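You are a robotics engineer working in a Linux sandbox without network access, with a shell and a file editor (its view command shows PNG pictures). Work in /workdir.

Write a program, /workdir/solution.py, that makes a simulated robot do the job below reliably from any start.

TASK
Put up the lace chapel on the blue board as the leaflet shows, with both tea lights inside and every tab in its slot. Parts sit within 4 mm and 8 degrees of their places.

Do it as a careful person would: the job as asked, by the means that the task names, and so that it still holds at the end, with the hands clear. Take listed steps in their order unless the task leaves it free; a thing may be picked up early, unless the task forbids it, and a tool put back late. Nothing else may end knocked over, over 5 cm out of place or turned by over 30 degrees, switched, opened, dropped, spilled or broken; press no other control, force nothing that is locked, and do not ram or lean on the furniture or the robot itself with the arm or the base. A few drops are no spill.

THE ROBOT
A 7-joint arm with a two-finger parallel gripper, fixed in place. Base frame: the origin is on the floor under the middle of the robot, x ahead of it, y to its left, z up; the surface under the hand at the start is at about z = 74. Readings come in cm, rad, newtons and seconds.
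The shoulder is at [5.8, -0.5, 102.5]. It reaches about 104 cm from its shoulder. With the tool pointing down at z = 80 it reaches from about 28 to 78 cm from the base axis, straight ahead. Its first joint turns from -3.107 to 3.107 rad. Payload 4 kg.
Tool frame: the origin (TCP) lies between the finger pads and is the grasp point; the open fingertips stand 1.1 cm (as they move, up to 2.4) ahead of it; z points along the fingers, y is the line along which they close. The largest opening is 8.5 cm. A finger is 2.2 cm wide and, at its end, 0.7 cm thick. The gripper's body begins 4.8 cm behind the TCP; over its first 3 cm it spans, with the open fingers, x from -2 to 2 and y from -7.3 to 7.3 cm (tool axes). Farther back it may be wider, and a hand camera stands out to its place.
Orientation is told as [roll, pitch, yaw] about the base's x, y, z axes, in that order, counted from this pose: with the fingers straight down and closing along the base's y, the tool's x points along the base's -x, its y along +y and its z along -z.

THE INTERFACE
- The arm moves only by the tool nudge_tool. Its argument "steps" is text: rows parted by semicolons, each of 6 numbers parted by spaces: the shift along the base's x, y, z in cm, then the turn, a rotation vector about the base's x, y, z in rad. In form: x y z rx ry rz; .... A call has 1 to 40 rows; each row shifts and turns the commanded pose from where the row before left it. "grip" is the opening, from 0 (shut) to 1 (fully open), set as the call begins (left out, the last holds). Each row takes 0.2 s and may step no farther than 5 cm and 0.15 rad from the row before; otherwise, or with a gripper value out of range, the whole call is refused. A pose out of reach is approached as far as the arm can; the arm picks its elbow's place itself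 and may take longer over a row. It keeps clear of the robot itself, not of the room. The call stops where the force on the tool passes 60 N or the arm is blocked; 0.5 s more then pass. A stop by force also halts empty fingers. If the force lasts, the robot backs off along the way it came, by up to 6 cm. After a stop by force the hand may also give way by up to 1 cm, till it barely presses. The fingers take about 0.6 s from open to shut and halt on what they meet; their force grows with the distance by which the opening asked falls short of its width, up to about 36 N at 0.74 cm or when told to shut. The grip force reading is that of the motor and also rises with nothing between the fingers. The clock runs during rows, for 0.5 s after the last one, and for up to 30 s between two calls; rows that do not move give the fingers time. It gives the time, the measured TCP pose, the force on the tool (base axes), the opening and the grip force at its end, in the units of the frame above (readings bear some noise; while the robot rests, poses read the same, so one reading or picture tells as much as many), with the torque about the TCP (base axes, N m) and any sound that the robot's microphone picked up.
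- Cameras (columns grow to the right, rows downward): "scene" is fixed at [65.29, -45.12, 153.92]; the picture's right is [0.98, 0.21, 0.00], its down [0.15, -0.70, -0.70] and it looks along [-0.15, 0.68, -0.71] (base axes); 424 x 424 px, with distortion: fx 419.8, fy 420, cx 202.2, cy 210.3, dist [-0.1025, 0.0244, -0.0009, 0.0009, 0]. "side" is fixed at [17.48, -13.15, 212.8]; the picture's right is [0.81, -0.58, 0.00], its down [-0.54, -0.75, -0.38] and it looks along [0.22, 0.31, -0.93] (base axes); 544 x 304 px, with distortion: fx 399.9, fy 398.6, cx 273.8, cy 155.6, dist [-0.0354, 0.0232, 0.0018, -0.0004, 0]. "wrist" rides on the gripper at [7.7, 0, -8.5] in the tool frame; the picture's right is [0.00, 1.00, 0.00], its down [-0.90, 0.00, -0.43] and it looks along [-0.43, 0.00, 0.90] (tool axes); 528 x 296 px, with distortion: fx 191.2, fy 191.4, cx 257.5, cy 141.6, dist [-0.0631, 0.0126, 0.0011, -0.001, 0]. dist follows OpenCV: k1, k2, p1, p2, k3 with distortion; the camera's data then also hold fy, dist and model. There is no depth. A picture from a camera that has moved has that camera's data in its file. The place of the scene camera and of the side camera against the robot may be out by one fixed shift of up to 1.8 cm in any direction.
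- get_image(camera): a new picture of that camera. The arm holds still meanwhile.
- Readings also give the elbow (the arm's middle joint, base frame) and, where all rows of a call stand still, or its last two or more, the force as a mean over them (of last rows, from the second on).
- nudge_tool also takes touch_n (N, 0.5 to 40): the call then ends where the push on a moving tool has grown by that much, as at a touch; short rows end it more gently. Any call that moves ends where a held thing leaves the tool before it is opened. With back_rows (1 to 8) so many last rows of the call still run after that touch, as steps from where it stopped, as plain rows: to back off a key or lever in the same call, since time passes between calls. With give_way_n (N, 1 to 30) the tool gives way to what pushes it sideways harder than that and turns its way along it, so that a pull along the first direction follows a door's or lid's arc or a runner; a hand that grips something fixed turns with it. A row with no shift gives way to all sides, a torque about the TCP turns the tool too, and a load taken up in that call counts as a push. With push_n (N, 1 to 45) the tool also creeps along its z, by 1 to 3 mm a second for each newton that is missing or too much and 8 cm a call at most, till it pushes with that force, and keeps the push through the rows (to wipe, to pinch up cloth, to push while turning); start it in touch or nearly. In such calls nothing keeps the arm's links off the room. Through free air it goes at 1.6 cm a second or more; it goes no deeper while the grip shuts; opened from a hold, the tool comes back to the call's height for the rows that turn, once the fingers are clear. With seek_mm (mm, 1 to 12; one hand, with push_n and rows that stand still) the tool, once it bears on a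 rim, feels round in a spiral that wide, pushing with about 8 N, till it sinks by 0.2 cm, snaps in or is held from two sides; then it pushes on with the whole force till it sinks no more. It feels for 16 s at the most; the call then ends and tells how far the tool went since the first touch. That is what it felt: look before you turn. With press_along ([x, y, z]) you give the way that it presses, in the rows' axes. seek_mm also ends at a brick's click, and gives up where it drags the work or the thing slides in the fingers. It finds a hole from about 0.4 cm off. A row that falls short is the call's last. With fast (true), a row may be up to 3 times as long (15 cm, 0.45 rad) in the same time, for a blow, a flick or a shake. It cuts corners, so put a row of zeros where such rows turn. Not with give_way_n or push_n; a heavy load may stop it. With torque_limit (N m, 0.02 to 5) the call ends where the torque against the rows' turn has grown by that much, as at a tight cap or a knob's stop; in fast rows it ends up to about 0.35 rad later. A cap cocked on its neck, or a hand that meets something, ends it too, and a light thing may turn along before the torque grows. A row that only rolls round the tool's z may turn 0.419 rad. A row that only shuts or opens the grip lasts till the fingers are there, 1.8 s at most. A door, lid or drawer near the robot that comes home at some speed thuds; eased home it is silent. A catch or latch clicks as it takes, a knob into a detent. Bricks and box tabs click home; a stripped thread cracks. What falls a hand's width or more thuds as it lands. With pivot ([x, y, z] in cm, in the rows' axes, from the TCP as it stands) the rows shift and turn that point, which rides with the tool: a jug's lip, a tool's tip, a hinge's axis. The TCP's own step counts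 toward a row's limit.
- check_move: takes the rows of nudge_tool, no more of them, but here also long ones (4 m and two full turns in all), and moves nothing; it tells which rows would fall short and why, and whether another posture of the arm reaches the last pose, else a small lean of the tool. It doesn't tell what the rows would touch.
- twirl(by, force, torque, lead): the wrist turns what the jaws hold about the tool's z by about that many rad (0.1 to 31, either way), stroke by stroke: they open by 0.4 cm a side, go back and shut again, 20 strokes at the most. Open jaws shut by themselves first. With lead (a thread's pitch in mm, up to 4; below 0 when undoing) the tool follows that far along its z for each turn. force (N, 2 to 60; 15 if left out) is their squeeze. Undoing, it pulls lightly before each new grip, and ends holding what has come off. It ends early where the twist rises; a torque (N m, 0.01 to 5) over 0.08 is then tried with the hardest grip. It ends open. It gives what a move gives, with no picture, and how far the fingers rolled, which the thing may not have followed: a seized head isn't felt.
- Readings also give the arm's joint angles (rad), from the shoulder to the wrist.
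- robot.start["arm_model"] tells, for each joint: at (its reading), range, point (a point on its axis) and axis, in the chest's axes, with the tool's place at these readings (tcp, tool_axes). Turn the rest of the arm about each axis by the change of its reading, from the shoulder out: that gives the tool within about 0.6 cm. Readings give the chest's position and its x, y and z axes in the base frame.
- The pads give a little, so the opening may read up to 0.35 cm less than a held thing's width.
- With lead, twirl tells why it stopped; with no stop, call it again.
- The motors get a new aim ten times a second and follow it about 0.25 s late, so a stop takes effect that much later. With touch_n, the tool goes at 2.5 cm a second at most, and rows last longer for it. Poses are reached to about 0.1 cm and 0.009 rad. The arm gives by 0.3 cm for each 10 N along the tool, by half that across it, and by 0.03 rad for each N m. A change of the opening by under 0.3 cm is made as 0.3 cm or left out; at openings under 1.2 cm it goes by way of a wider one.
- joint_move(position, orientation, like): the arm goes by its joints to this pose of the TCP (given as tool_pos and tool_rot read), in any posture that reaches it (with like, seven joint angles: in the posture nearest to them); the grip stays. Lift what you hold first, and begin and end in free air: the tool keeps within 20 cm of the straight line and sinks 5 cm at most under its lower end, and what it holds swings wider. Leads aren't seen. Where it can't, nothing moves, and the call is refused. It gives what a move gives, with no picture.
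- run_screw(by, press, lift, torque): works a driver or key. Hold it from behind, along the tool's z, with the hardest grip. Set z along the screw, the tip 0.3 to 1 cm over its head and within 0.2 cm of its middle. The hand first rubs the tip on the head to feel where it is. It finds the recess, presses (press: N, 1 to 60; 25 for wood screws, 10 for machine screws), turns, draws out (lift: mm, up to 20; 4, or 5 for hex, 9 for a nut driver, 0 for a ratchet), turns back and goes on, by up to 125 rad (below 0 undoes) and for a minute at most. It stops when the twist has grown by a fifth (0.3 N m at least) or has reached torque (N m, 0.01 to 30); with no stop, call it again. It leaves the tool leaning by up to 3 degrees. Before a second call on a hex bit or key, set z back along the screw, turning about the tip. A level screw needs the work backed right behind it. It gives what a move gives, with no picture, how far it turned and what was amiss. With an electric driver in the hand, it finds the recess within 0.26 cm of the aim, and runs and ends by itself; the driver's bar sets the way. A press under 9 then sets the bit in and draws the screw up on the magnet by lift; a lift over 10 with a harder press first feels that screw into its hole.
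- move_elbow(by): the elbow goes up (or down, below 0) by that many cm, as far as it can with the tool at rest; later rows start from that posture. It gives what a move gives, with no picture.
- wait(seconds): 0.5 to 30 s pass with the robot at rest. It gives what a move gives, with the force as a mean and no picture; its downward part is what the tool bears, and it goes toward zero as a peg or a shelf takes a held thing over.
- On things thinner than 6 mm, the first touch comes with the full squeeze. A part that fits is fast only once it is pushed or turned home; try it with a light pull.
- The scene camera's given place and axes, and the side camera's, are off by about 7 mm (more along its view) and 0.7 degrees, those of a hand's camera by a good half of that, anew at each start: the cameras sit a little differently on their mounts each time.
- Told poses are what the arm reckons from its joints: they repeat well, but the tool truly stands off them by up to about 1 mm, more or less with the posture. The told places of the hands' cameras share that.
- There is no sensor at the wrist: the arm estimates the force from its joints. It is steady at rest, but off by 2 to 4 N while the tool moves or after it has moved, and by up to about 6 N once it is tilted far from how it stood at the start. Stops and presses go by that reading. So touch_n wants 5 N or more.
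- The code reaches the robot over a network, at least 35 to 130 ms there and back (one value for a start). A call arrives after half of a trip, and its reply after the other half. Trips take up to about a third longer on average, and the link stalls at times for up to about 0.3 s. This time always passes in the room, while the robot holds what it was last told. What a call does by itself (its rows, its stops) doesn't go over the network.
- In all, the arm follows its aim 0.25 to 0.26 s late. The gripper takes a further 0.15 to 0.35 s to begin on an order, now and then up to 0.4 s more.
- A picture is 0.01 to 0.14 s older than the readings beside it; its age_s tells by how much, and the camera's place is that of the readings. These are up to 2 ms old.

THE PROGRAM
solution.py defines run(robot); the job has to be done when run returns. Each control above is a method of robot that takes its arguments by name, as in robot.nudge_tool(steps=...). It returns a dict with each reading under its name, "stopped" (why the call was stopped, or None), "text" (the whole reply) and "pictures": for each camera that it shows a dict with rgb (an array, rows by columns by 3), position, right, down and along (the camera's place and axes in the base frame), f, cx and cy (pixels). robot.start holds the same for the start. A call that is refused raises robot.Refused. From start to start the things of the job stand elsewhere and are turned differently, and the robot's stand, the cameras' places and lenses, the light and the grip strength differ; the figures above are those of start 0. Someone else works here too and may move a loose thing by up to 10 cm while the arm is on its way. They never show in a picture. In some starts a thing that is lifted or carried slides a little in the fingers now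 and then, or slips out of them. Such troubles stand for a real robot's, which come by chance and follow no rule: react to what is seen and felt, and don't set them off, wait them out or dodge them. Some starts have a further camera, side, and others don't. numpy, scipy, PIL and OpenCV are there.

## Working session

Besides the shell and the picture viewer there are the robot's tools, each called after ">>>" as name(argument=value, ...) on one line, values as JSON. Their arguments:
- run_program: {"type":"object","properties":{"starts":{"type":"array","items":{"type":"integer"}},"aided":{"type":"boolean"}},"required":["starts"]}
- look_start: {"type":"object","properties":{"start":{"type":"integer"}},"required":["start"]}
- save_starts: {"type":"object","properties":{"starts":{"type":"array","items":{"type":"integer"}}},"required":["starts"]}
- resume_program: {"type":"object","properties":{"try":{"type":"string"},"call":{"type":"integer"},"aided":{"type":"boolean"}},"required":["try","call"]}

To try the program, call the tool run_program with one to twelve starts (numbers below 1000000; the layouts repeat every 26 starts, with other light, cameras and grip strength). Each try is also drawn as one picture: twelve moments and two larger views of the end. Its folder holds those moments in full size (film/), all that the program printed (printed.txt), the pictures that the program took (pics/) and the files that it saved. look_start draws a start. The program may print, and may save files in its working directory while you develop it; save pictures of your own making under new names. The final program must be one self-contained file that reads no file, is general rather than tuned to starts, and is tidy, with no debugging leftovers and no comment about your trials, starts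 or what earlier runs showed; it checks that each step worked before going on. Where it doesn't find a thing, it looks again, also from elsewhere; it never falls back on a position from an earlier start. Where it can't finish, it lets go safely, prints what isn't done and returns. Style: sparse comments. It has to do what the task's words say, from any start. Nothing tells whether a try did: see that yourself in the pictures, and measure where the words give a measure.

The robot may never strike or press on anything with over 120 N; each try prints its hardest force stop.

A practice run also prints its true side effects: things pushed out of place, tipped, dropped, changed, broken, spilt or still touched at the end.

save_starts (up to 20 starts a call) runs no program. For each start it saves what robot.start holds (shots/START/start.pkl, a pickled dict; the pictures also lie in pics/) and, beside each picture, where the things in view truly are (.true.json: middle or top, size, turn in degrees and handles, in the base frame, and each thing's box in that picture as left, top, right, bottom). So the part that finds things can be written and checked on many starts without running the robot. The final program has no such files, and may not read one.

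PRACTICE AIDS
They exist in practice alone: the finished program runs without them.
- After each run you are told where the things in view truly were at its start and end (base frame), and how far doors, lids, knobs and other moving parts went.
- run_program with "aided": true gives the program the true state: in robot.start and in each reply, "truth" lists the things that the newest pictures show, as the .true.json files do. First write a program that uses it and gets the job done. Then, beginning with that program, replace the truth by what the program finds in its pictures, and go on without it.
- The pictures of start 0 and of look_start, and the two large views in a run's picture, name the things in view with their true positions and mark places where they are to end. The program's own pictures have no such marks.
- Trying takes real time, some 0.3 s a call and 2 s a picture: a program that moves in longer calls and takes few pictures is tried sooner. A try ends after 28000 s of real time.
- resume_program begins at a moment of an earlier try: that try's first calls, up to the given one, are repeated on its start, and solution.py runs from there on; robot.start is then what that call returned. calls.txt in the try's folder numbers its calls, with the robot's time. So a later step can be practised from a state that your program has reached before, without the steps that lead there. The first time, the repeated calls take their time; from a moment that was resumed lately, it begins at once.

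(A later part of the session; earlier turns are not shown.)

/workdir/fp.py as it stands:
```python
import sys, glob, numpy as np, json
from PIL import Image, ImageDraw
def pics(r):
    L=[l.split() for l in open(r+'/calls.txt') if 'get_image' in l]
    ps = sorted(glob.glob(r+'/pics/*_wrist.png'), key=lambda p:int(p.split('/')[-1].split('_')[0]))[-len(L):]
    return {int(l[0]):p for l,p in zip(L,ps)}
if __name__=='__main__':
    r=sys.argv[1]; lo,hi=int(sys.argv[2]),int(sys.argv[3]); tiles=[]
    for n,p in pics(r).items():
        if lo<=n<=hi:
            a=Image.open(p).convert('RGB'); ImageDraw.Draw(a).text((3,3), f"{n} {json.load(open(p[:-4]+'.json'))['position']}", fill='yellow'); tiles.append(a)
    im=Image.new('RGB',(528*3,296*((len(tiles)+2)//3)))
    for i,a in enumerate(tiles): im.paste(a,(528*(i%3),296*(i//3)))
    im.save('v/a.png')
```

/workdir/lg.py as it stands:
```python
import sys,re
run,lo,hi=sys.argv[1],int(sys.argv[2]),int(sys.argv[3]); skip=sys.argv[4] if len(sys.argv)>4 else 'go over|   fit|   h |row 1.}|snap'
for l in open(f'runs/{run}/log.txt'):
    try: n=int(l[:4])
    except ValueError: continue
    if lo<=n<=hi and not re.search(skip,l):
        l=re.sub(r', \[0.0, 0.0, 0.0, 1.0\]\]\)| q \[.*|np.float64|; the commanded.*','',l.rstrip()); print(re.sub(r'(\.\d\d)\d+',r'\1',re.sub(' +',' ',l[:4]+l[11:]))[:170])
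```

```bash
cd /workdir && cat fs.py; rm -f v/a.png; python3 fs.py 047_start546:500:740; python3 lg.py 047_start546 500 900 | grep -v '   h ' | cut -c1-190 | head -150
```

```text
from fp import *
T=[]
for a in sys.argv[1:]:
    r,lo,hi=a.split(':'); P=pics(r if '/' in r else 'runs/'+r)
    for n,p in P.items():
        if int(lo)<=n<=int(hi):
            t=Image.open(p).convert('RGB').resize((396,222)); ImageDraw.Draw(t).text((3,3),f'{r[-3:]} {n}',fill='yellow'); T.append(t)
im=Image.new('RGB',(1584,222*((len(T)+3)//4)))
for i,a in enumerate(T): im.paste(a,(396*(i%4),222*(i//4)))
im.save('v/a.png')
 505 SET roof left 0.02
 509 sight board n 69 support 10.0 share 1.00 [ 55.4 22.18 -136.09] moved [-0.01 -0.02 0.01]
 509 sight roof n 65 support 12.6 share 1.00 [54.55 17.35 43.81] moved [-0.05 -0.08 -0.09]
 509 CHECK roof [0.06 0.09 0. ] [ 0. 0. -0.1]
 509 plan cost 0.1
 509 == spire [ 6.57 45.67 36.6 ] to [-6.8 2.8 0. ] grasp [0. 0. 9.3] lean 0 cost 0.1
 512 sight spire n 48 support 22.0 share 0.85 [ 6.65 45.75 36.11] moved [ 0.11 0.02 -0.49]
 514 sight spire n 45 support 21.0 share 0.81 [ 6.64 45.76 36. ] moved [-0. 0.01 -0.11]
 517 gripped 1.47 [-0.05 -0.02 -0.01 0. -0.00 0.00] [-1.2 0.8 1.8]
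 518 sight spire n 40 support 14.0 share 0.98 [ 6.6 45.72 35.92] moved [-0.06 -0.01 -0.08]
 521 sight board n 69 support 28.0 share 1.00 [ 55.42 22.23 -136.02] moved [-0.05 -0.02 0.07]
 523 sight board n 71 support 27.0 share 1.00 [ 55.42 22.2 -136.1 ] moved [ 0.03 0.02 -0.08]
 529 SET spire left 0.14
 533 sight board n 113 support 32.0 share 0.87 [ 55.41 22.23 -136.04] moved [-0.02 -0.03 0.06]
 533 sight spire n 26 support 12.0 share 0.71 [ 62.18 24.86 -44.47] moved [-0.03 -0.08 1.63]
 533 CHECK spire [0.1 0.01 0. ] [0. 0. 1.6]
 533 plan cost 6.8
 533 == fence [ 28.44 31.25 138.68] to [ -5.6 -6.2 180. ] grasp [ 2.1 -0. 4.3] lean 23 cost 4.5
 536 sight narrow rack n 121 support 42.0 share 1.00 [37.3 41.34 48.56] moved [ 0.12 0.01 -0.12]
 538 sight narrow rack n 70 support 18.0 share 1.00 [37.28 41.29 48.56] moved [-0.04 -0.02 -0.01]
 541 gripped 0.24 [ 0.03 -0.01 0.00 -0.00 -0.00 -0.00] [-0.1 1.9 0.7]
 546 sight board n 43 support 7.0 share 1.00 [ 55.39 22.22 -136.07] moved [ 0.02 -0.01 -0.03]
 548 sight board n 24 support 4.0 share 1.00 [ 55.38 22.2 -136.04] moved [0.02 0.01 0.03]
 551 FORCED cock fence
 552 TROUBLE forced [ 53.91 29.42 -136. ] 80.3
 572 sight board n 596 support 146.0 share 0.87 [ 55.36 22.18 -136.03] moved [0.03 0. 0.01]
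 572 sight narrow rack n 640 support 223.0 share 0.91 [37.34 41.31 48.6 ] moved [ 0.05 -0.04 0.04]
 572 FOUND 1.78 ('fence', [[0.70, -0.69, 0.16, 54.86], [0.66, 0.72, 0.17, 30.25], [-0.24, -0.01, 0.97, 75.39]
 572 CHECK fence [-0.35 0. 0.8 ] [-0. 14. -0.]
 572 RESCUE cost 7.7 = pick 7.7 (own 7.3) put 0.0 then 0.0 w (0.25, 2.5) at [-0. 0. 5.] dir [ 0. 0. -1.] to fence board
 578 jam 0.68 [-0.9 4.1 1.8]
 579 gripped 0.64 [ 0.01 0.02 0.00 0.00 0.00 -0. ] [-0.7 3.6 -5.7]
 581 TROUBLE the fingers did not get the fence [54.45 32.32 43.92] 81.39
 598 sight board n 220 support 97.0 share 0.27 [ 55.02 22.87 -134.79] moved [-0.23 -0.73 1.25]
 598 others [([54.96, 23.03, -134.0], [618.0, 163.0, 0.87]), ([54.96, 23.03, -134.0], [618.0, 163.0, 0.87]), ([54.96, 23.03, -133.99], [619.0, 163.0, 0.87]), ([54.96, 23.
 598 sight narrow rack n 647 support 224.0 share 0.93 [37.32 41.34 48.59] moved [ 0.01 0.04 -0.01]
 598 FOUND 1.77 ('fence', [[0.68, -0.71, 0.15, 54.15], [0.69, 0.69, 0.16, 31.08], [-0.22, -0.00, 0.97, 75.34]
 598 CHECK fence [-0.36 0. 0.75] [ 0. 12.9 0. ]
 598 RESCUE cost 9.2 = pick 5.2 (own 3.3) put 4.0 then 0.0 w (0.25, 1.3) at [2.6 0. 4.4] dir [-0.61 0. -0.79] to fence board
 605 gripped 0.24 [-0.01 -0.02 0.04 -0. -0.00 -0.00] [-0.5 2.2 0.8]
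 609 sight board n 33 support 12.0 share 1.00 [ 55. 23.04 -133.99] moved [-0.04 0.03 0.01]
 611 sight board n 35 support 15.0 share 1.00 [ 55. 23.04 -133.96] moved [ 0.01 -0. 0.03]
 622 TRY fence 0 0 left 0.05
 642 sight board n 584 support 125.0 share 0.80 [ 54.97 23.01 -133.99] moved [ 0.04 -0. -0.03]
 642 sight narrow rack n 695 support 232.0 share 0.90 [37.32 41.3 48.56] moved [-0.02 -0.03 -0.03]
 642 FOUND 1.92 ('fence', [[0.69, -0.72, -0.00, 54.41], [0.72, 0.69, 0.00, 31.32], [0.00, -0.00, 1.0, 74.70]
 642 CHECK fence [-0. 0. 0.1] [-0. -0.1 0. ]
 642 plan cost 2.3
 642 == fence [ 31.04 34.18 138.56] to [-12. -6.2 180. ] grasp [ 0. -0. 4.1] lean 0 cost 1.1
 645 sight narrow rack n 135 support 49.0 share 1.00 [37.32 41.33 48.5 ] moved [ 0.01 0.02 -0.06]
 647 sight narrow rack n 109 support 40.0 share 1.00 [37.31 41.3 48.43] moved [-0.03 -0.02 -0.07]
 650 gripped 0.24 [-0.00 0.04 -0.04 -0.00 -0.00 0.00] [-1.6 1.8 1.5]
 653 sight board n 54 support 27.0 share 1.00 [ 54.95 23.04 -133.99] moved [-0.01 -0.03 0.01]
 655 sight board n 46 support 20.0 share 1.00 [ 54.97 23.05 -134.08] moved [-0.01 0.01 -0.1 ]
 658 FORCED cock fence
 659 TROUBLE forced [58.74 35.89 45.7 ] 79.69
 678 sight board n 537 support 172.0 share 0.96 [ 54.99 23.01 -133.99] moved [0.01 0.03 0.09]
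 678 sight narrow rack n 590 support 212.0 share 0.97 [37.37 41.36 48.44] moved [ 0.09 -0. 0.01]
 678 FOUND 1.84 ('fence', [[0.67, -0.72, -0.15, 59.03], [0.70, 0.69, -0.15, 36.08], [0.21, -0.00, 0.97, 75.39]
 678 CHECK fence [ 0.22 -0. 0.79] [ 0. -12.6 -0. ]
 678 RESCUE cost 1.8 = pick 1.3 (own 1.3) put 0.5 then 0.0 w (0.25, 1.3) at [-1.8 0. 4.2] dir [ 0.13 0. -0.99] to fence board
 683 gripped 0.24 [-0.04 -0.01 0.02 -0. 0. 0.00] [-0.5 2.4 0.8]
 687 sight board n 40 support 3.0 share 0.57 [ 54.98 23.02 -134.09] moved [ 0. -0.01 -0.1 ]
 687 others [([54.98, 23.01, -134.12], [40.0, 3.0, 0.57]), ([55.64, 23.69, -134.12], [36.0, 0.0, 0.17]), ([47.42, 15.23, -134.11], [29.0, 0.0, 0.05]), ([59.13, 16.53, 135
 689 sight board n 19 support 1.0 share 0.90 [ 54.99 23.01 -134.08] moved [-0.01 0.01 0. ]
 696 TRY fence 0 0 left 1.06
 698 sight board n 15 support 0.0 share 1.00 [ 55. 23. -134.08] moved [-0. 0.01 0. ]
 708 SLID 0.06
 719 TRY fence 0 0 left 0.05
 738 sight board n 484 support 159.0 share 0.91 [ 55.01 22.98 -134.21] moved [ 0.01 0.02 -0.13]
 738 sight narrow rack n 650 support 229.0 share 0.96 [37.37 41.34 48.62] moved [-0.01 -0.02 0.19]
 738 FOUND 1.75 ('fence', [[0.69, -0.71, 0.00, 46.65], [0.71, 0.69, 0.01, 23.28], [-0.01, -0.00, 1.0, 74.64]
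 738 CHECK fence [-0. 0. 0.04] [-0. 0.6 -0. ]
 738 plan cost 1.5
 738 == fence [ 33.61 37.06 138.62] to [ 12. -6.2 180. ] grasp [ 0. -0. 4.1] lean 0 cost 0.3
 740 sight narrow rack n 148 support 56.0 share 1.00 [37.35 41.37 48.42] moved [ 0.01 0.04 -0.2 ]
 742 sight narrow rack n 135 support 55.0 share 1.00 [37.37 41.33 48.46] moved [-0.02 -0.04 0.04]
 745 gripped 0.24 [ 0.01 -0.03 -0.04 0.00 0.00 0.00] [-2.5 1.4 1.1]
 748 sight board n 48 support 20.0 share 0.84 [ 55.02 23.01 -134.13] moved [-0.03 -0.01 0.09]
 750 sight board n 24 support 7.0 share 0.53 [ 55.02 23. -134.11] moved [0. 0.01 0.01]
 750 others [([55.03, 22.99, -134.15], [24.0, 7.0, 0.5]), ([56.6, 13.43, -45.08], [1.0, 0.0, 0.07]), ([55.69, 12.01, -49.95], [4.0, 0.0, 0.05]), ([56.55, 22.84, -140.16],
 757 TRY fence 0 0 left 0.94
 759 sight board n 24 support 7.0 share 0.62 [ 55.02 22.98 -134.03] moved [0.02 0.01 0.08]
 759 others [([55.0, 22.97, -133.97], [24.0, 7.0, 0.62]), ([55.68, 12.02, -49.41], [2.0, 0.0, 0.08]), ([57.78, 24.61, -137.91], [7.0, 0.0, 0.14]), ([59.55, 15.95, 162.59]
 768 SLID -0.05
 780 TRY fence 0 0 left 0.04
 783 CHECK fence [0. 0. 0.] [0. 0. 0.]
 783 plan cost 1.2
 783 == fence [ 36.11 39.9 138.46] to [-12. -6.2 180. ] grasp [ 0. -0. 4.1] lean 0 cost 1.2
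 785 sight narrow rack n 159 support 63.0 share 1.00 [37.34 41.37 48.43] moved [ 0.01 0.05 -0.03]
 787 sight narrow rack n 145 support 62.0 share 1.00 [37.33 41.34 48.45] moved [-0.02 -0.01 0.02]
 790 gripped 0.24 [-0.02 0.00 -0.01 0.00 0.00 0.00] [-1. 3.1 0.9]
 793 sight board n 60 support 27.0 share 1.00 [ 55.05 22.98 -134.05] moved [-0.03 0.02 -0.02]
 795 sight board n 48 support 22.0 share 1.00 [ 55.04 22.99 -134.04] moved [ 0. -0.01 0.01]
 807 TRY fence 0 0 left -0.01
 810 CHECK fence [0. 0. 0.] [0. 0. 0.]
 810 plan cost 5.2
 810 == fir [ 69.67 -2.5 160.21] to [13.4 5.5 0. ] grasp [-0. 0. 7.7] lean 0 cost 0.5
 812 sight wide rack n 157 support 75.0 share 0.99 [73.57 8.1 70.16] moved [-0.11 -0.08 -0.05]
 814 sight wide rack n 133 support 65.0 share 1.00 [73.57 8.19 70.21] moved [0.08 0.04 0.05]
 817 gripped 0.24 [ 0.02 0.01 -0.01 -0.00 0.00 0.00] [-0.8 2.3 2.1]
 820 sight board n 30 support 9.0 share 0.63 [ 55.11 23. -134.11] moved [-0.06 0.04 -0.06]
 820 others [([55.15, 22.97, -134.3], [29.0, 9.0, 0.63]), ([55.15, 22.97, -134.29], [29.0, 9.0, 0.63]), ([55.39, 12.4, 136.27], [22.0, 3.0, 0.15]), ([56.21, 20.51, -144.7
 822 sight board n 21 support 5.0 share 0.85 [ 55.09 22.98 -134.15] moved [ 0.02 -0. -0.04]
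 828 TRY fir 0 0 left 1.17
 830 sight board n 9 support 1.0 share 0.40 [ 55.09 22.98 -134.14] moved [-0. 0. 0.01]
 830 others [([55.1, 22.98, -134.11], [8.0, 1.0, 0.4]), ([54.87, 23.09, -135.65], [8.0, 0.0, 0.25])]
 841 SLID -0.05
 852 TRY fir 0 0 left 0.06
 855 CHECK fir [ 0. -0. 0.] [ 0. 0. -0.]
 855 plan cost 4.7
 855 == fir [ 70.99 1.04 160.21] to [-13.4 4.5 0. ] grasp [-1. 0. 9.1] lean 0 cost 4.7
 857 sight wide rack n 154 support 73.0 share 1.00 [73.5 8.17 70.21] moved [-0.04 0.06 -0. ]
 859 sight wide rack n 145 support 66.0 share 1.00 [73.56 8.17 70.22] moved [ 0.01 -0.06 0.01]
 862 gripped 0.24 [ 0.02 -0.03 -0.01 0.00 0.00 0.00] [-0.2 2.1 2. ]
 865 sight board n 71 support 24.0 share 1.00 [ 55.09 23.05 -134.2 ] moved [-0.05 -0.05 -0.05]
 867 sight board n 36 support 12.0 share 1.00 [ 55.09 23.04 -134.25] moved [ 0.01 0.01 -0.04]
 879 TRY fir 0 0 left -0.00
 882 CHECK fir [ 0. -0. 0.] [0. 0. 0.]
 882 plan cost 0.1
 882 == fir [ 72.27 4.59 160.22] to [ 13.4 -0.5 180. ] grasp [-0. 0. 7.7] lean 0 cost 0.1
 884 sight wide rack n 160 support 76.0 share 1.00 [73.56 8.24 70.16] moved [ 0.06 0.02 -0.06]
 886 sight wide rack n 152 support 69.0 share 1.00 [73.52 8.19 70.18] moved [-0.06 0.02 0.02]
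 889 gripped 0.24 [ 0.02 -0.01 0.04 0.00 -0.00 0.00] [-0.5 1.2 3.4]
 892 sight board n 47 support 16.0 share 0.97 [ 55.11 23.01 -134.16] moved [0.01 0.03 0.08]
 894 sight board n 33 support 14.0 share 1.00 [ 55.1 23.01 -134.19] moved [ 0.01 -0.01 -0.02]
```

View /workdir/v/a.png

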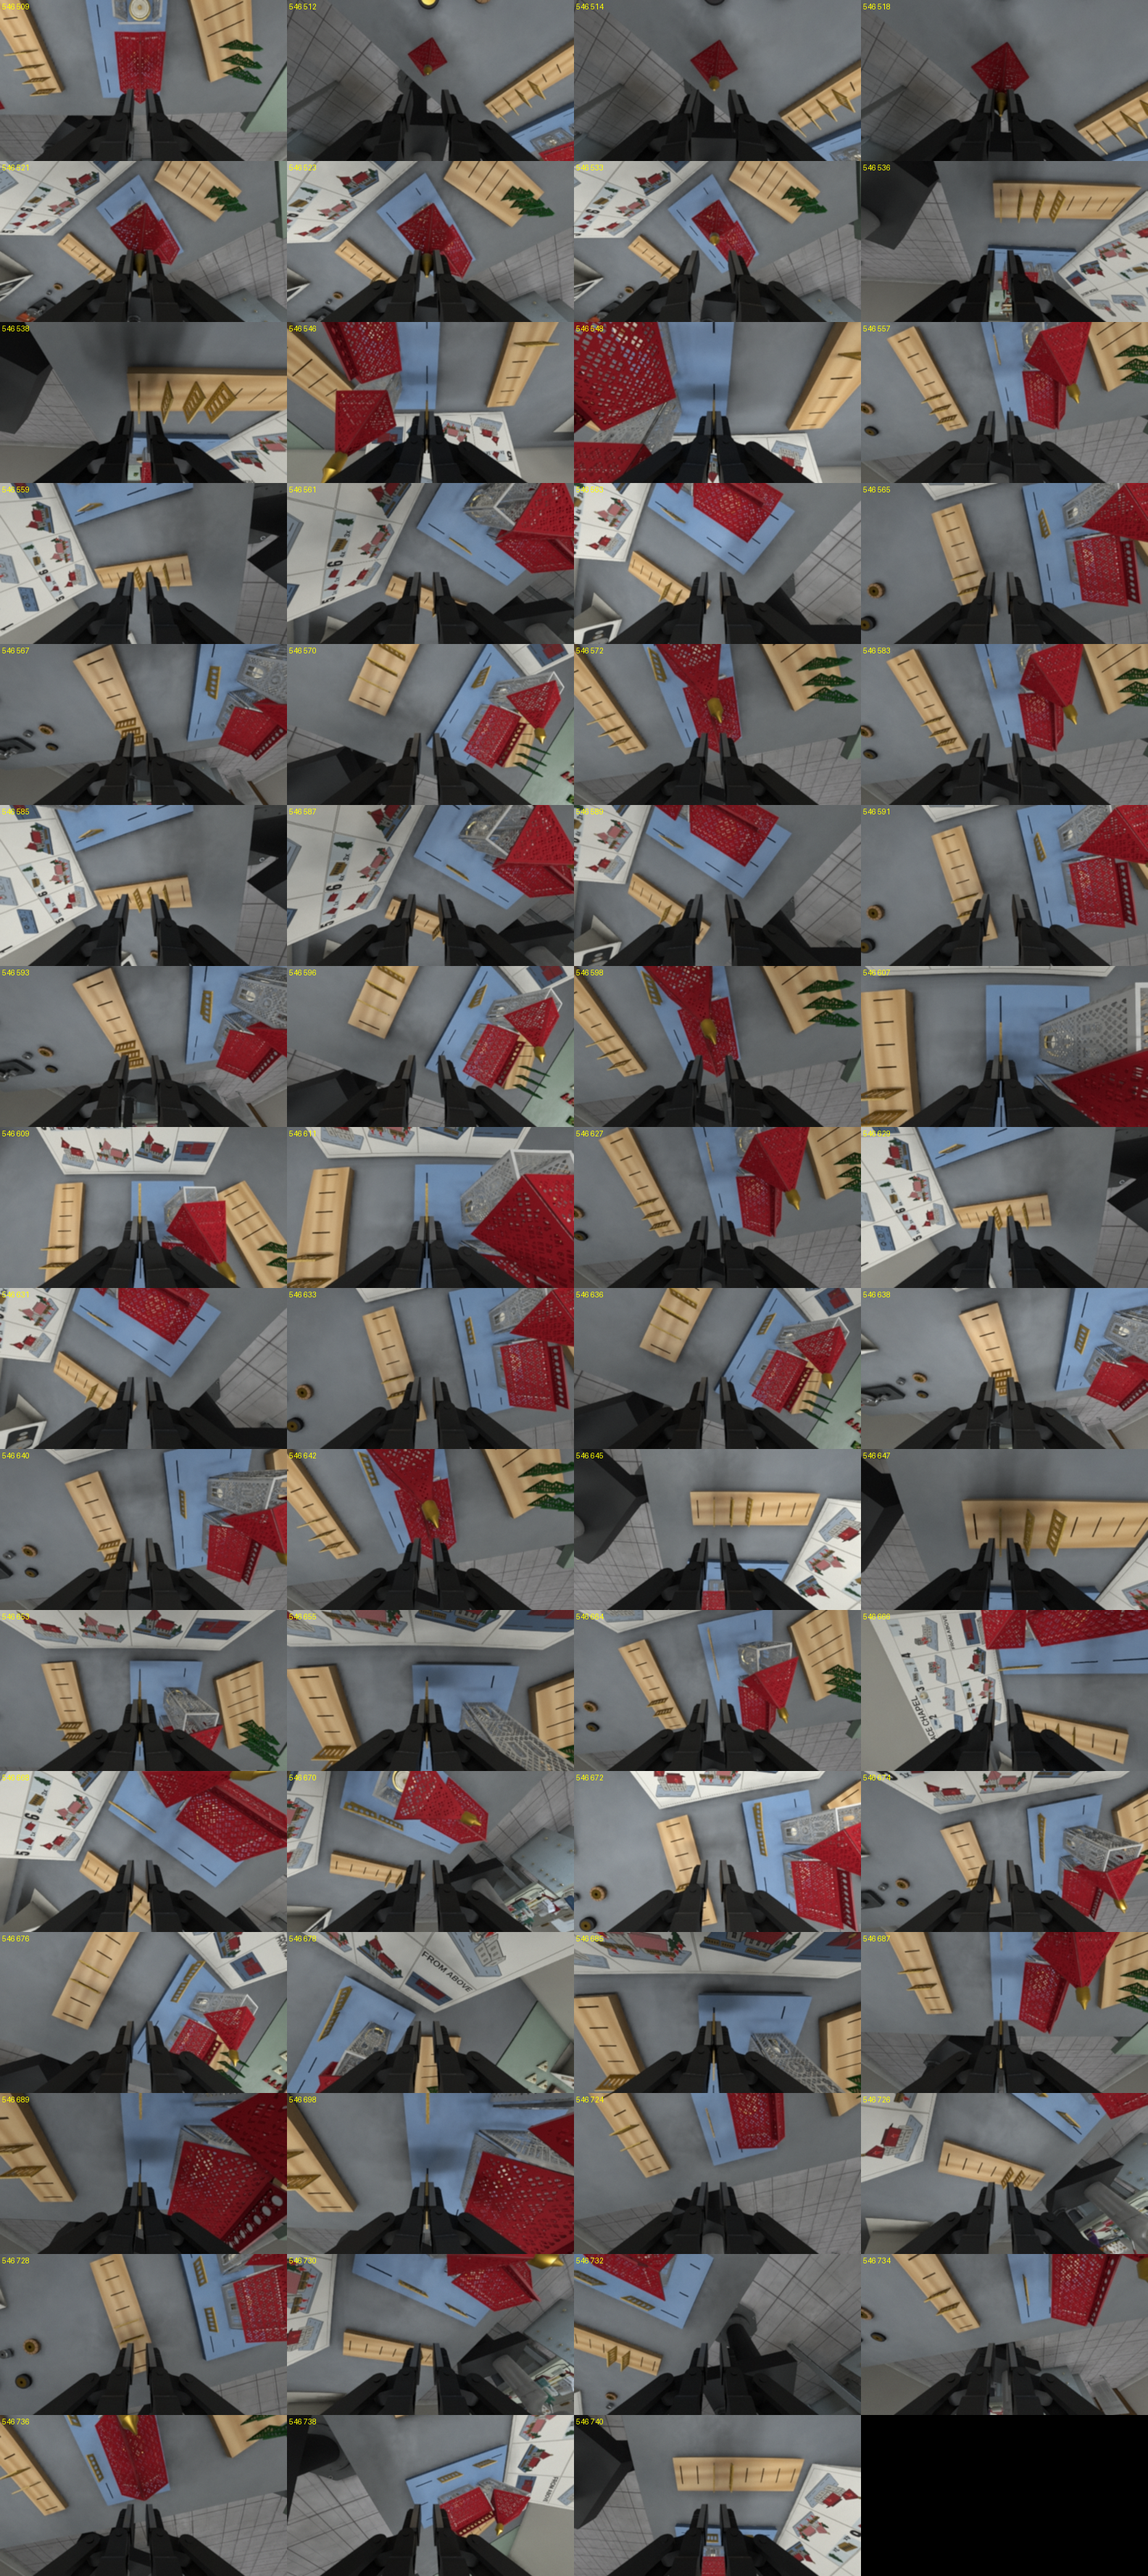

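```bash
cd /workdir && rm -f v/a.png; python3 fs.py 047_start546:738:895
```

```text
(no output)
```

View /workdir/v/a.png

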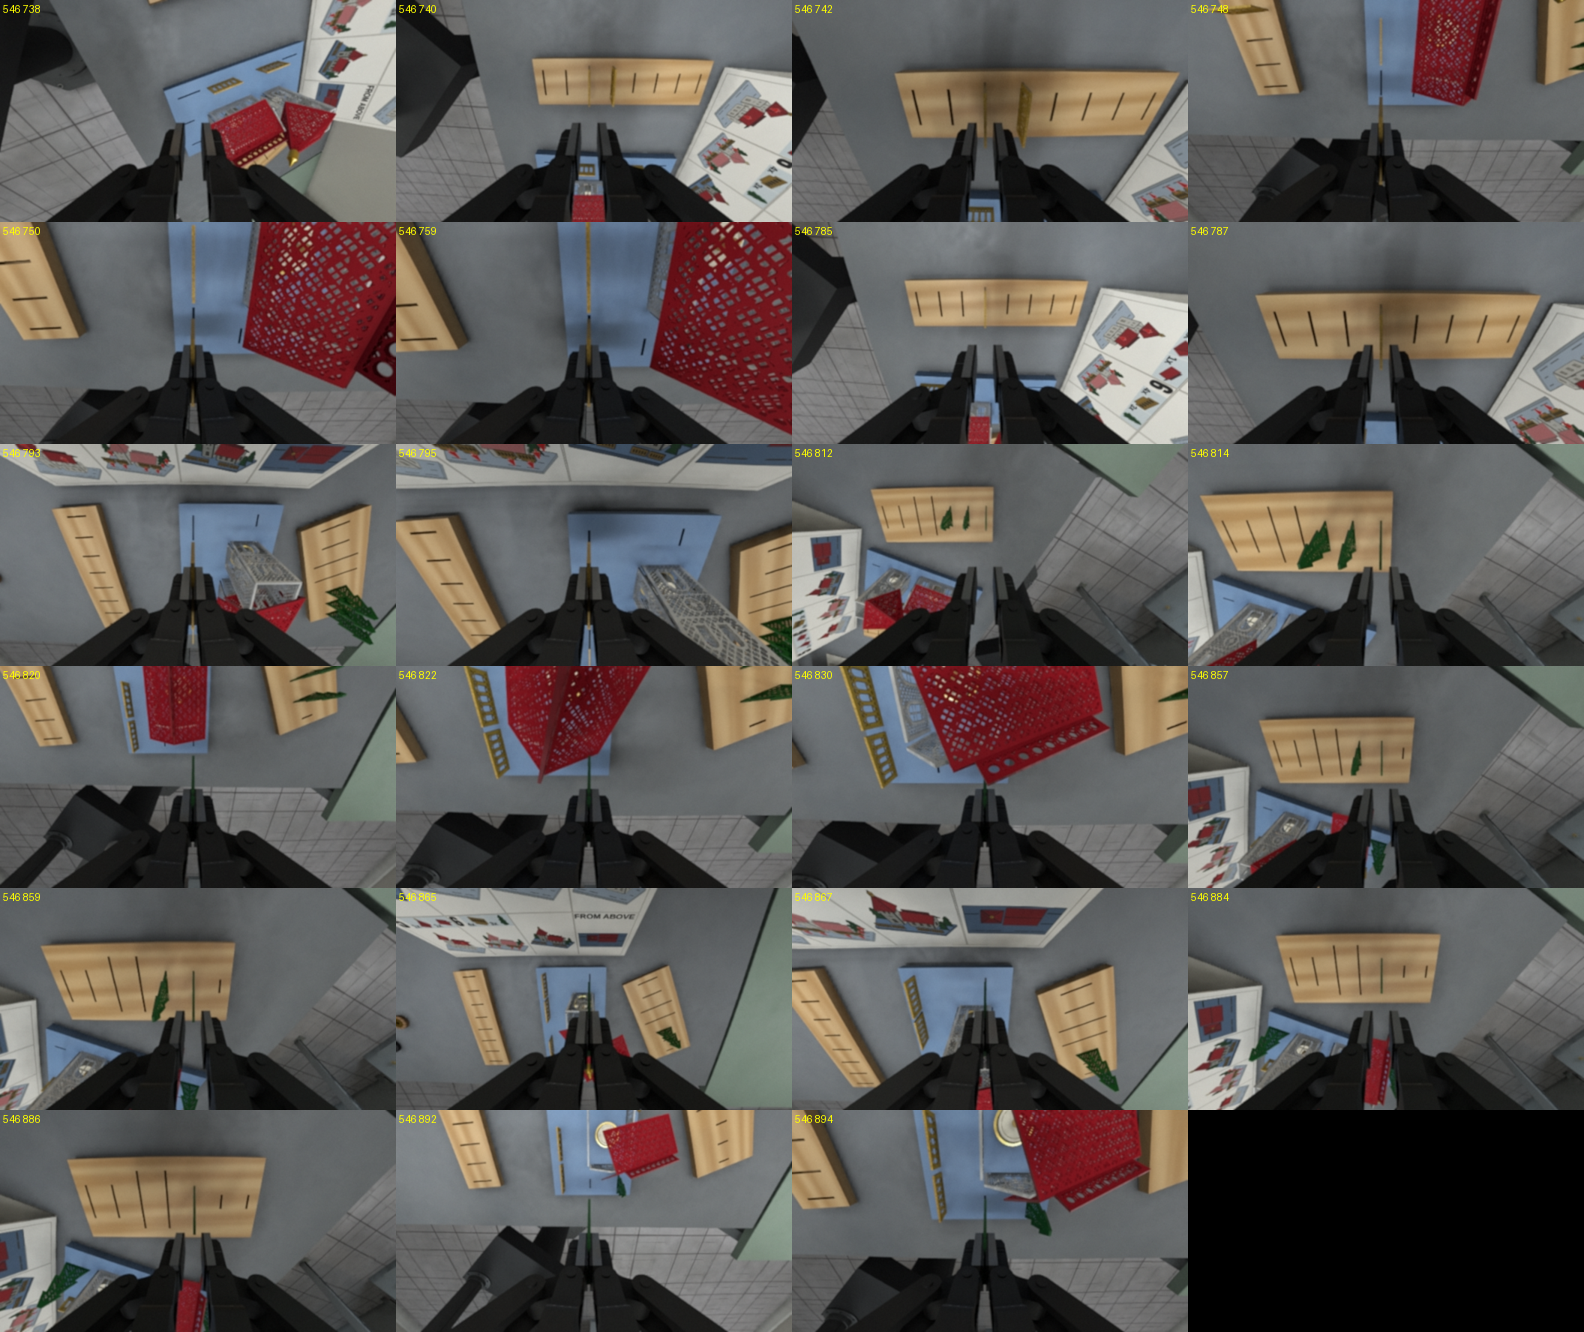

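```bash
cd /workdir && python3 lg.py 047_start546 819 855 | cut -c1-150; cat cc.py; cat fp.py; cat lib.py | head -40; sed -n 1,140p src/10_model.py
```

```text
 820 sight board n 30 support 9.0 share 0.63 [ 55.11 23. -134.11] moved [-0.06 0.04 -0.06]
 820 others [([55.15, 22.97, -134.3], [29.0, 9.0, 0.63]), ([55.15, 22.97, -134.29], [29.0, 9.0, 0.63]), ([55.39, 12.4, 136.27], [22.0, 3.0, 0.15]), ([
 822 sight board n 21 support 5.0 share 0.85 [ 55.09 22.98 -134.15] moved [ 0.02 -0. -0.04]
 828 TRY fir 0 0 left 1.17
 830 sight board n 9 support 1.0 share 0.40 [ 55.09 22.98 -134.14] moved [-0. 0. 0.01]
 830 others [([55.1, 22.98, -134.11], [8.0, 1.0, 0.4]), ([54.87, 23.09, -135.65], [8.0, 0.0, 0.25])]
 841 SLID -0.05
 852 TRY fir 0 0 left 0.06
 855 CHECK fir [ 0. -0. 0.] [ 0. 0. -0.]
 855 plan cost 4.7
 855 == fir [ 70.99 1.04 160.21] to [-13.4 4.5 0. ] grasp [-1. 0. 9.1] lean 0 cost 4.7
import pickle,sys,numpy as np
calls=pickle.load(open(f'runs/{sys.argv[1]}/calls.pkl','rb'))
ns=eval(sys.argv[2]); key=sys.argv[3] if len(sys.argv)>3 else None
for n,a,k,o in calls:
    if n in ns:
        if a=='get_image':
            if key: print(n,[(t['name'],t['centre'],t.get('tilt'),t.get('foot_top_z')) for t in o.get('truth',[]) if key in t['name']])
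            continue
        rows=np.array([r.split() for r in k['steps'].split(';')],float) if 'steps' in k else np.zeros((1,6))
        print(n,a[:5],len(rows),rows.sum(0)[:3].round(2),{x:round(y,2) for x,y in k.items() if x in('grip','touch_n')},o['tool_pos'],o['force'],o['grip_width'],o['finger_force'],(o['stopped'] or '')[:50],o.get('sound',''))
import sys, glob, numpy as np, json
from PIL import Image, ImageDraw
def pics(r):
    L=[l.split() for l in open(r+'/calls.txt') if 'get_image' in l]
    ps = sorted(glob.glob(r+'/pics/*_wrist.png'), key=lambda p:int(p.split('/')[-1].split('_')[0]))[-len(L):]
    return {int(l[0]):p for l,p in zip(L,ps)}
if __name__=='__main__':
    r=sys.argv[1]; lo,hi=int(sys.argv[2]),int(sys.argv[3]); tiles=[]
    for n,p in pics(r).items():
        if lo<=n<=hi:
            a=Image.open(p).convert('RGB'); ImageDraw.Draw(a).text((3,3), f"{n} {json.load(open(p[:-4]+'.json'))['position']}", fill='yellow'); tiles.append(a)
    im=Image.new('RGB',(528*3,296*((len(tiles)+2)//3)))
    for i,a in enumerate(tiles): im.paste(a,(528*(i%3),296*(i//3)))
    im.save('v/a.png')
import glob,time,pickle,json,sys
exec(compile(''.join(open(f).read() for f in sorted(glob.glob('/workdir/src/[0-8]*.py'))),'solution_src','exec'))
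from dev import sheet,truth,start,loadpic
np.set_printoptions(precision=3,suppress=True,linewidth=200)
def xyt(T): return np.r_[T[:2,3],np.degrees(np.arctan2(T[1,0],T[0,0]))].round(2)
def overlay(view,items,k=2):
    im=cv2.resize(np.ascontiguousarray(view.lens['rgb']),None,fx=k,fy=k,interpolation=cv2.INTER_CUBIC)
    for kind,T in items:
        L=[rectangle(*PLATES[kind],DECK),np.array([[0,0,DECK],[5,0,DECK]])] if kind in PLATES else [on_leaflet(rectangle(20.5,14.85,0)),rectangle(20.5,12.5,0)+11.1*Y] if kind=='leaflet' else [circle(1.8,1.8)] if kind=='tea light' else [outline(kind)] if kind in PANELS else pieces(kind)
        for l in L:
            uv=(view.project(carry(T,dotted(l,1)[0]))+.5)*k-.5
            cv2.polylines(im,[np.rint(uv*8).astype(np.int32)],True,(0,255,0),1,cv2.LINE_AA,3)
    c=cv2.findContours(cv2.resize(view.hidden.astype(np.uint8),None,fx=k,fy=k),cv2.RETR_LIST,cv2.CHAIN_APPROX_NONE)[0]; cv2.drawContours(im,c,-1,(255,0,255),1)
    return im
from pv import picfile
def P(r): return shift(r['tool_pos']) @ turn(Rotation.from_euler('xyz', r['tool_rot']).as_rotvec()) @ DOWN
def getview(run,n,mount=None):
    d='runs/'+run; calls=pickle.load(open(d+'/calls.pkl','rb'))
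    op=[o['grip_width'] for m,_,_,o in calls if m<=n and 'grip_width' in o][-1]
    if mount is None:
        l=[l for l in open(d+'/log.txt') if ' mount ' in l][-1]; mount=moved(np.eye(4),np.array(l.split('[')[1].split(']')[0].split(),float))
    return View(loadpic(picfile(d,n)[0]),op,mount)
def orthov(view,o,u,v,ur,vr,res):
    a,b=np.meshgrid(np.arange(ur[0],ur[1],1/res),np.arange(vr[1],vr[0],-1/res))
    uv=view.project(np.array(o)+a[...,None]*np.array(u)+b[...,None]*np.array(v)).astype(np.float32)
    from dev import grid
    return grid(cv2.remap(view.lens['rgb'],uv[...,0],uv[...,1],cv2.INTER_CUBIC),ur,vr,res)
def imagecalls(run): return [int(l.split()[0]) for l in open(f'runs/{run}/calls.txt') if 'get_image' in l]
def showmarks(view,kind,T,slots=(),reach=.25,k=4,half=60):
    im=cv2.resize(np.ascontiguousarray(view.lens['rgb']),None,fx=k,fy=k,interpolation=cv2.INTER_CUBIC)
    if kind in('roof','spire'):
        for b in pieces(kind):
            cv2.polylines(im,[cv2.convexHull(np.rint(((view.project(carry(T,b))+.5)*k-.5)*8).astype(np.int32))],True,(255,255,0),1,cv2.LINE_AA,3)
    for m in find_marks(view,kind,T,reach,slots):
        for p,e in zip((view.project(carry(T,m.points))+.5)*k-.5,m.misfit(T)): cv2.circle(im,tuple(np.rint(p).astype(int)),2,(0,255,0) if abs(e)<.15 else (0,0,255),-1)
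    c=np.rint(view.project(carry(T,[0,0,2.]))*k).astype(int); im=np.pad(im,((half*k,)*2,(half*k,)*2,(0,0)))
    return im[c[1]:c[1]+2*half*k,c[0]:c[0]+2*half*k]
"""Puts up the lace chapel in the leaflet's order, guided by the wrist camera and by touch. Lengths are in cm."""
from collections import Counter, namedtuple
from contextlib import suppress
from functools import lru_cache, reduce
from itertools import groupby, product
from operator import itemgetter

import cv2
import numpy as np
from numpy.linalg import inv, norm
from scipy import ndimage
from scipy.linalg import eigvalsh
from scipy.optimize import least_squares, linprog
from scipy.sparse.csgraph import dijkstra
from scipy.spatial import ConvexHull, KDTree
from scipy.spatial.transform import Rotation

PI = np.pi
X, Y, Z = np.eye(3)
TABLE = 74.0
DECK = 1.8  # height of the board and the racks
TAB = 1.2
THICK = 0.25
PLAY = 0.035  # of a tab in its slot, to each side

# Right half of each panel's outline as (x, z), from the foot of the tab upward.
PANELS = {
    'fence': [(2.15, 0), (2.15, TAB), (2.9, TAB), (2.9, 4.25)],
    'tall wall': [(1.7, 0), (1.7, TAB), (2.5, TAB), (2.5, 13)],
    'long wall': [(4.3, 0), (4.3, TAB), (5.2, TAB), (5.2, 6.6)],
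    'gable': [(2.5, 0), (2.5, TAB), (3.3, TAB), (3.3, 7.2), (0.05, 10.45)],
    'fir': [(1, 0), (1, TAB), (2.3, TAB), (1.27, 4.05), (1.87, 4.05), (0.85, 6.9), (1.35, 6.9), (0.3, 9.2)],
}
HEIGHT = {**{kind: half[-1][1] for kind, half in PANELS.items()}, 'tea light': 3, 'roof': 6.55, 'spire': 9.9}
# Where a panel can be pinched across its edges: the width there, and how far along the panel that is.
PINCHES = {'fence': [(4.3, 0.2), (5.8, 2.6), (5.8, 3.4)], 'fir': [(2, 0.2), (4.6, TAB)],
           'tall wall': [(3.4, 0.2)] + [(5, z) for z in (2.5, 4.5, 6.5, 8.2, 10, 11.8)],
           'long wall': [(6.6, x) for x in (0, 1.6, 3.2)], 'gable': [(5, 0.2)] + [(6.6, z) for z in (2.8, 4.7, 6.2)]}
PLATES = {'board': (16, 8.5), 'narrow rack': (14.8, 4), 'wide rack': (12.9, 6)}
# What each plate takes where: kind, x, y, quarter turns.
SEATS = {
    'board': [('tea light', -6.8, 2.8, 0), ('tea light', 3.9, 2.8, 0),
              ('long wall', 3.9, 6.4, 0), ('long wall', 3.9, -0.8, 2), ('gable', -1.6, 2.8, 1), ('gable', 9.4, 2.8, 3),
              ('tall wall', -6.8, 5.6, 0), ('tall wall', -9.6, 2.8, 1), ('tall wall', -6.8, 0, 2),
              ('tall wall', -4, 2.8, 3), ('spire', -6.8, 2.8, 0), ('roof', 3.9, 2.8, 0),
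              *[('fence', x, -6.2, 2) for x in (-12, -5.6, 5.6, 12)],
              ('fir', -13.4, 4.5, 0), ('fir', 13.4, 5.5, 0), ('fir', 13.4, -0.5, 2)],
    'narrow rack': [(kind, 3.8 * (i - 3.5), 0, 1) for i, kind in enumerate(['fence'] * 4 + ['tall wall'] * 4)],
    'wide rack': [(kind, 3.8 * (i - 3), 0, 1)
                  for i, kind in enumerate(['fir'] * 3 + ['long wall'] * 2 + ['gable'] * 2)],
}
SEAT_HEIGHT = {'tea light': DECK, 'roof': 6.45, 'spire': 11.8}
STEPS = [('tea light',), ('long wall', 'gable'), ('tall wall',), ('spire', 'roof'), ('fence',), ('fir',)]


class Trouble(Exception):
    pass


class Dropped(Trouble):
    pass


class Lost(Trouble):
    pass


def shift(v):
    T = np.eye(4)
    T[:3, 3] = v
    return T


def turn(v):
    T = np.eye(4)
    T[:3, :3] = Rotation.from_rotvec(v).as_matrix()
    return T


def flat(x, y, yaw, z=0.0):
    return shift([x, y, z]) @ turn(yaw * Z)


def carry(T, points):
    return np.asarray(points, float) @ T[:3, :3].T + T[:3, 3]


def unit(v):
    return v / (norm(v, axis=-1, keepdims=True) + 1e-12)


def piecemeal(function, array, size):
    """Applies a function to a few rows at a time, to spare memory."""
    return np.concatenate([function(rows) for rows in np.array_split(array, len(array) // size + 1)])


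def wrap(angle):
    return (angle + PI) % (2 * PI) - PI


def gap(A, B):
    """Shift and rotation vector, in the base's axes, that lead from pose A to pose B."""
    return np.r_[B[:3, 3] - A[:3, 3], Rotation.from_matrix(B[:3, :3] @ A[:3, :3].T).as_rotvec()]


def away(A, B):
    return norm(B[:3, 3] - A[:3, 3])


def moved(T, step):
    T = T.copy()
    T[:3, :3] = Rotation.from_rotvec(step[3:]).as_matrix() @ T[:3, :3]
    T[:3, 3] += step[:3]
    return T


def raised(T, by):
    return shift(by * Z) @ T


def dotted(corners, spacing, closed=True, trim=0.0):
    """Points along a chain of straight edges, and the direction of the edge at each."""
    corners = np.asarray(corners, float)
    points, tangents = [], []
    for a, b in zip(corners, np.roll(corners, -1, 0) if closed else corners[1:]):
        length = norm(b - a) - 2 * trim
        if length > 0:
            count = int(np.ceil(length / spacing)) + 1
            points += [a + unit(b - a) * (trim + s) for s in np.linspace(0, length, count)]
            tangents += [unit(b - a)] * count
    return np.reshape(points, (-1, 3)), np.reshape(tangents, (-1, 3))


def rectangle(x, y, z):
    return np.array([(x, -y, z), (x, y, z), (-x, y, z), (-x, -y, z)], float)


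def circle(radius, z, count=16):
    a = np.arange(count) * 2 * PI / count
    return np.c_[radius * np.cos(a), radius * np.sin(a), np.full(count, z)]
```

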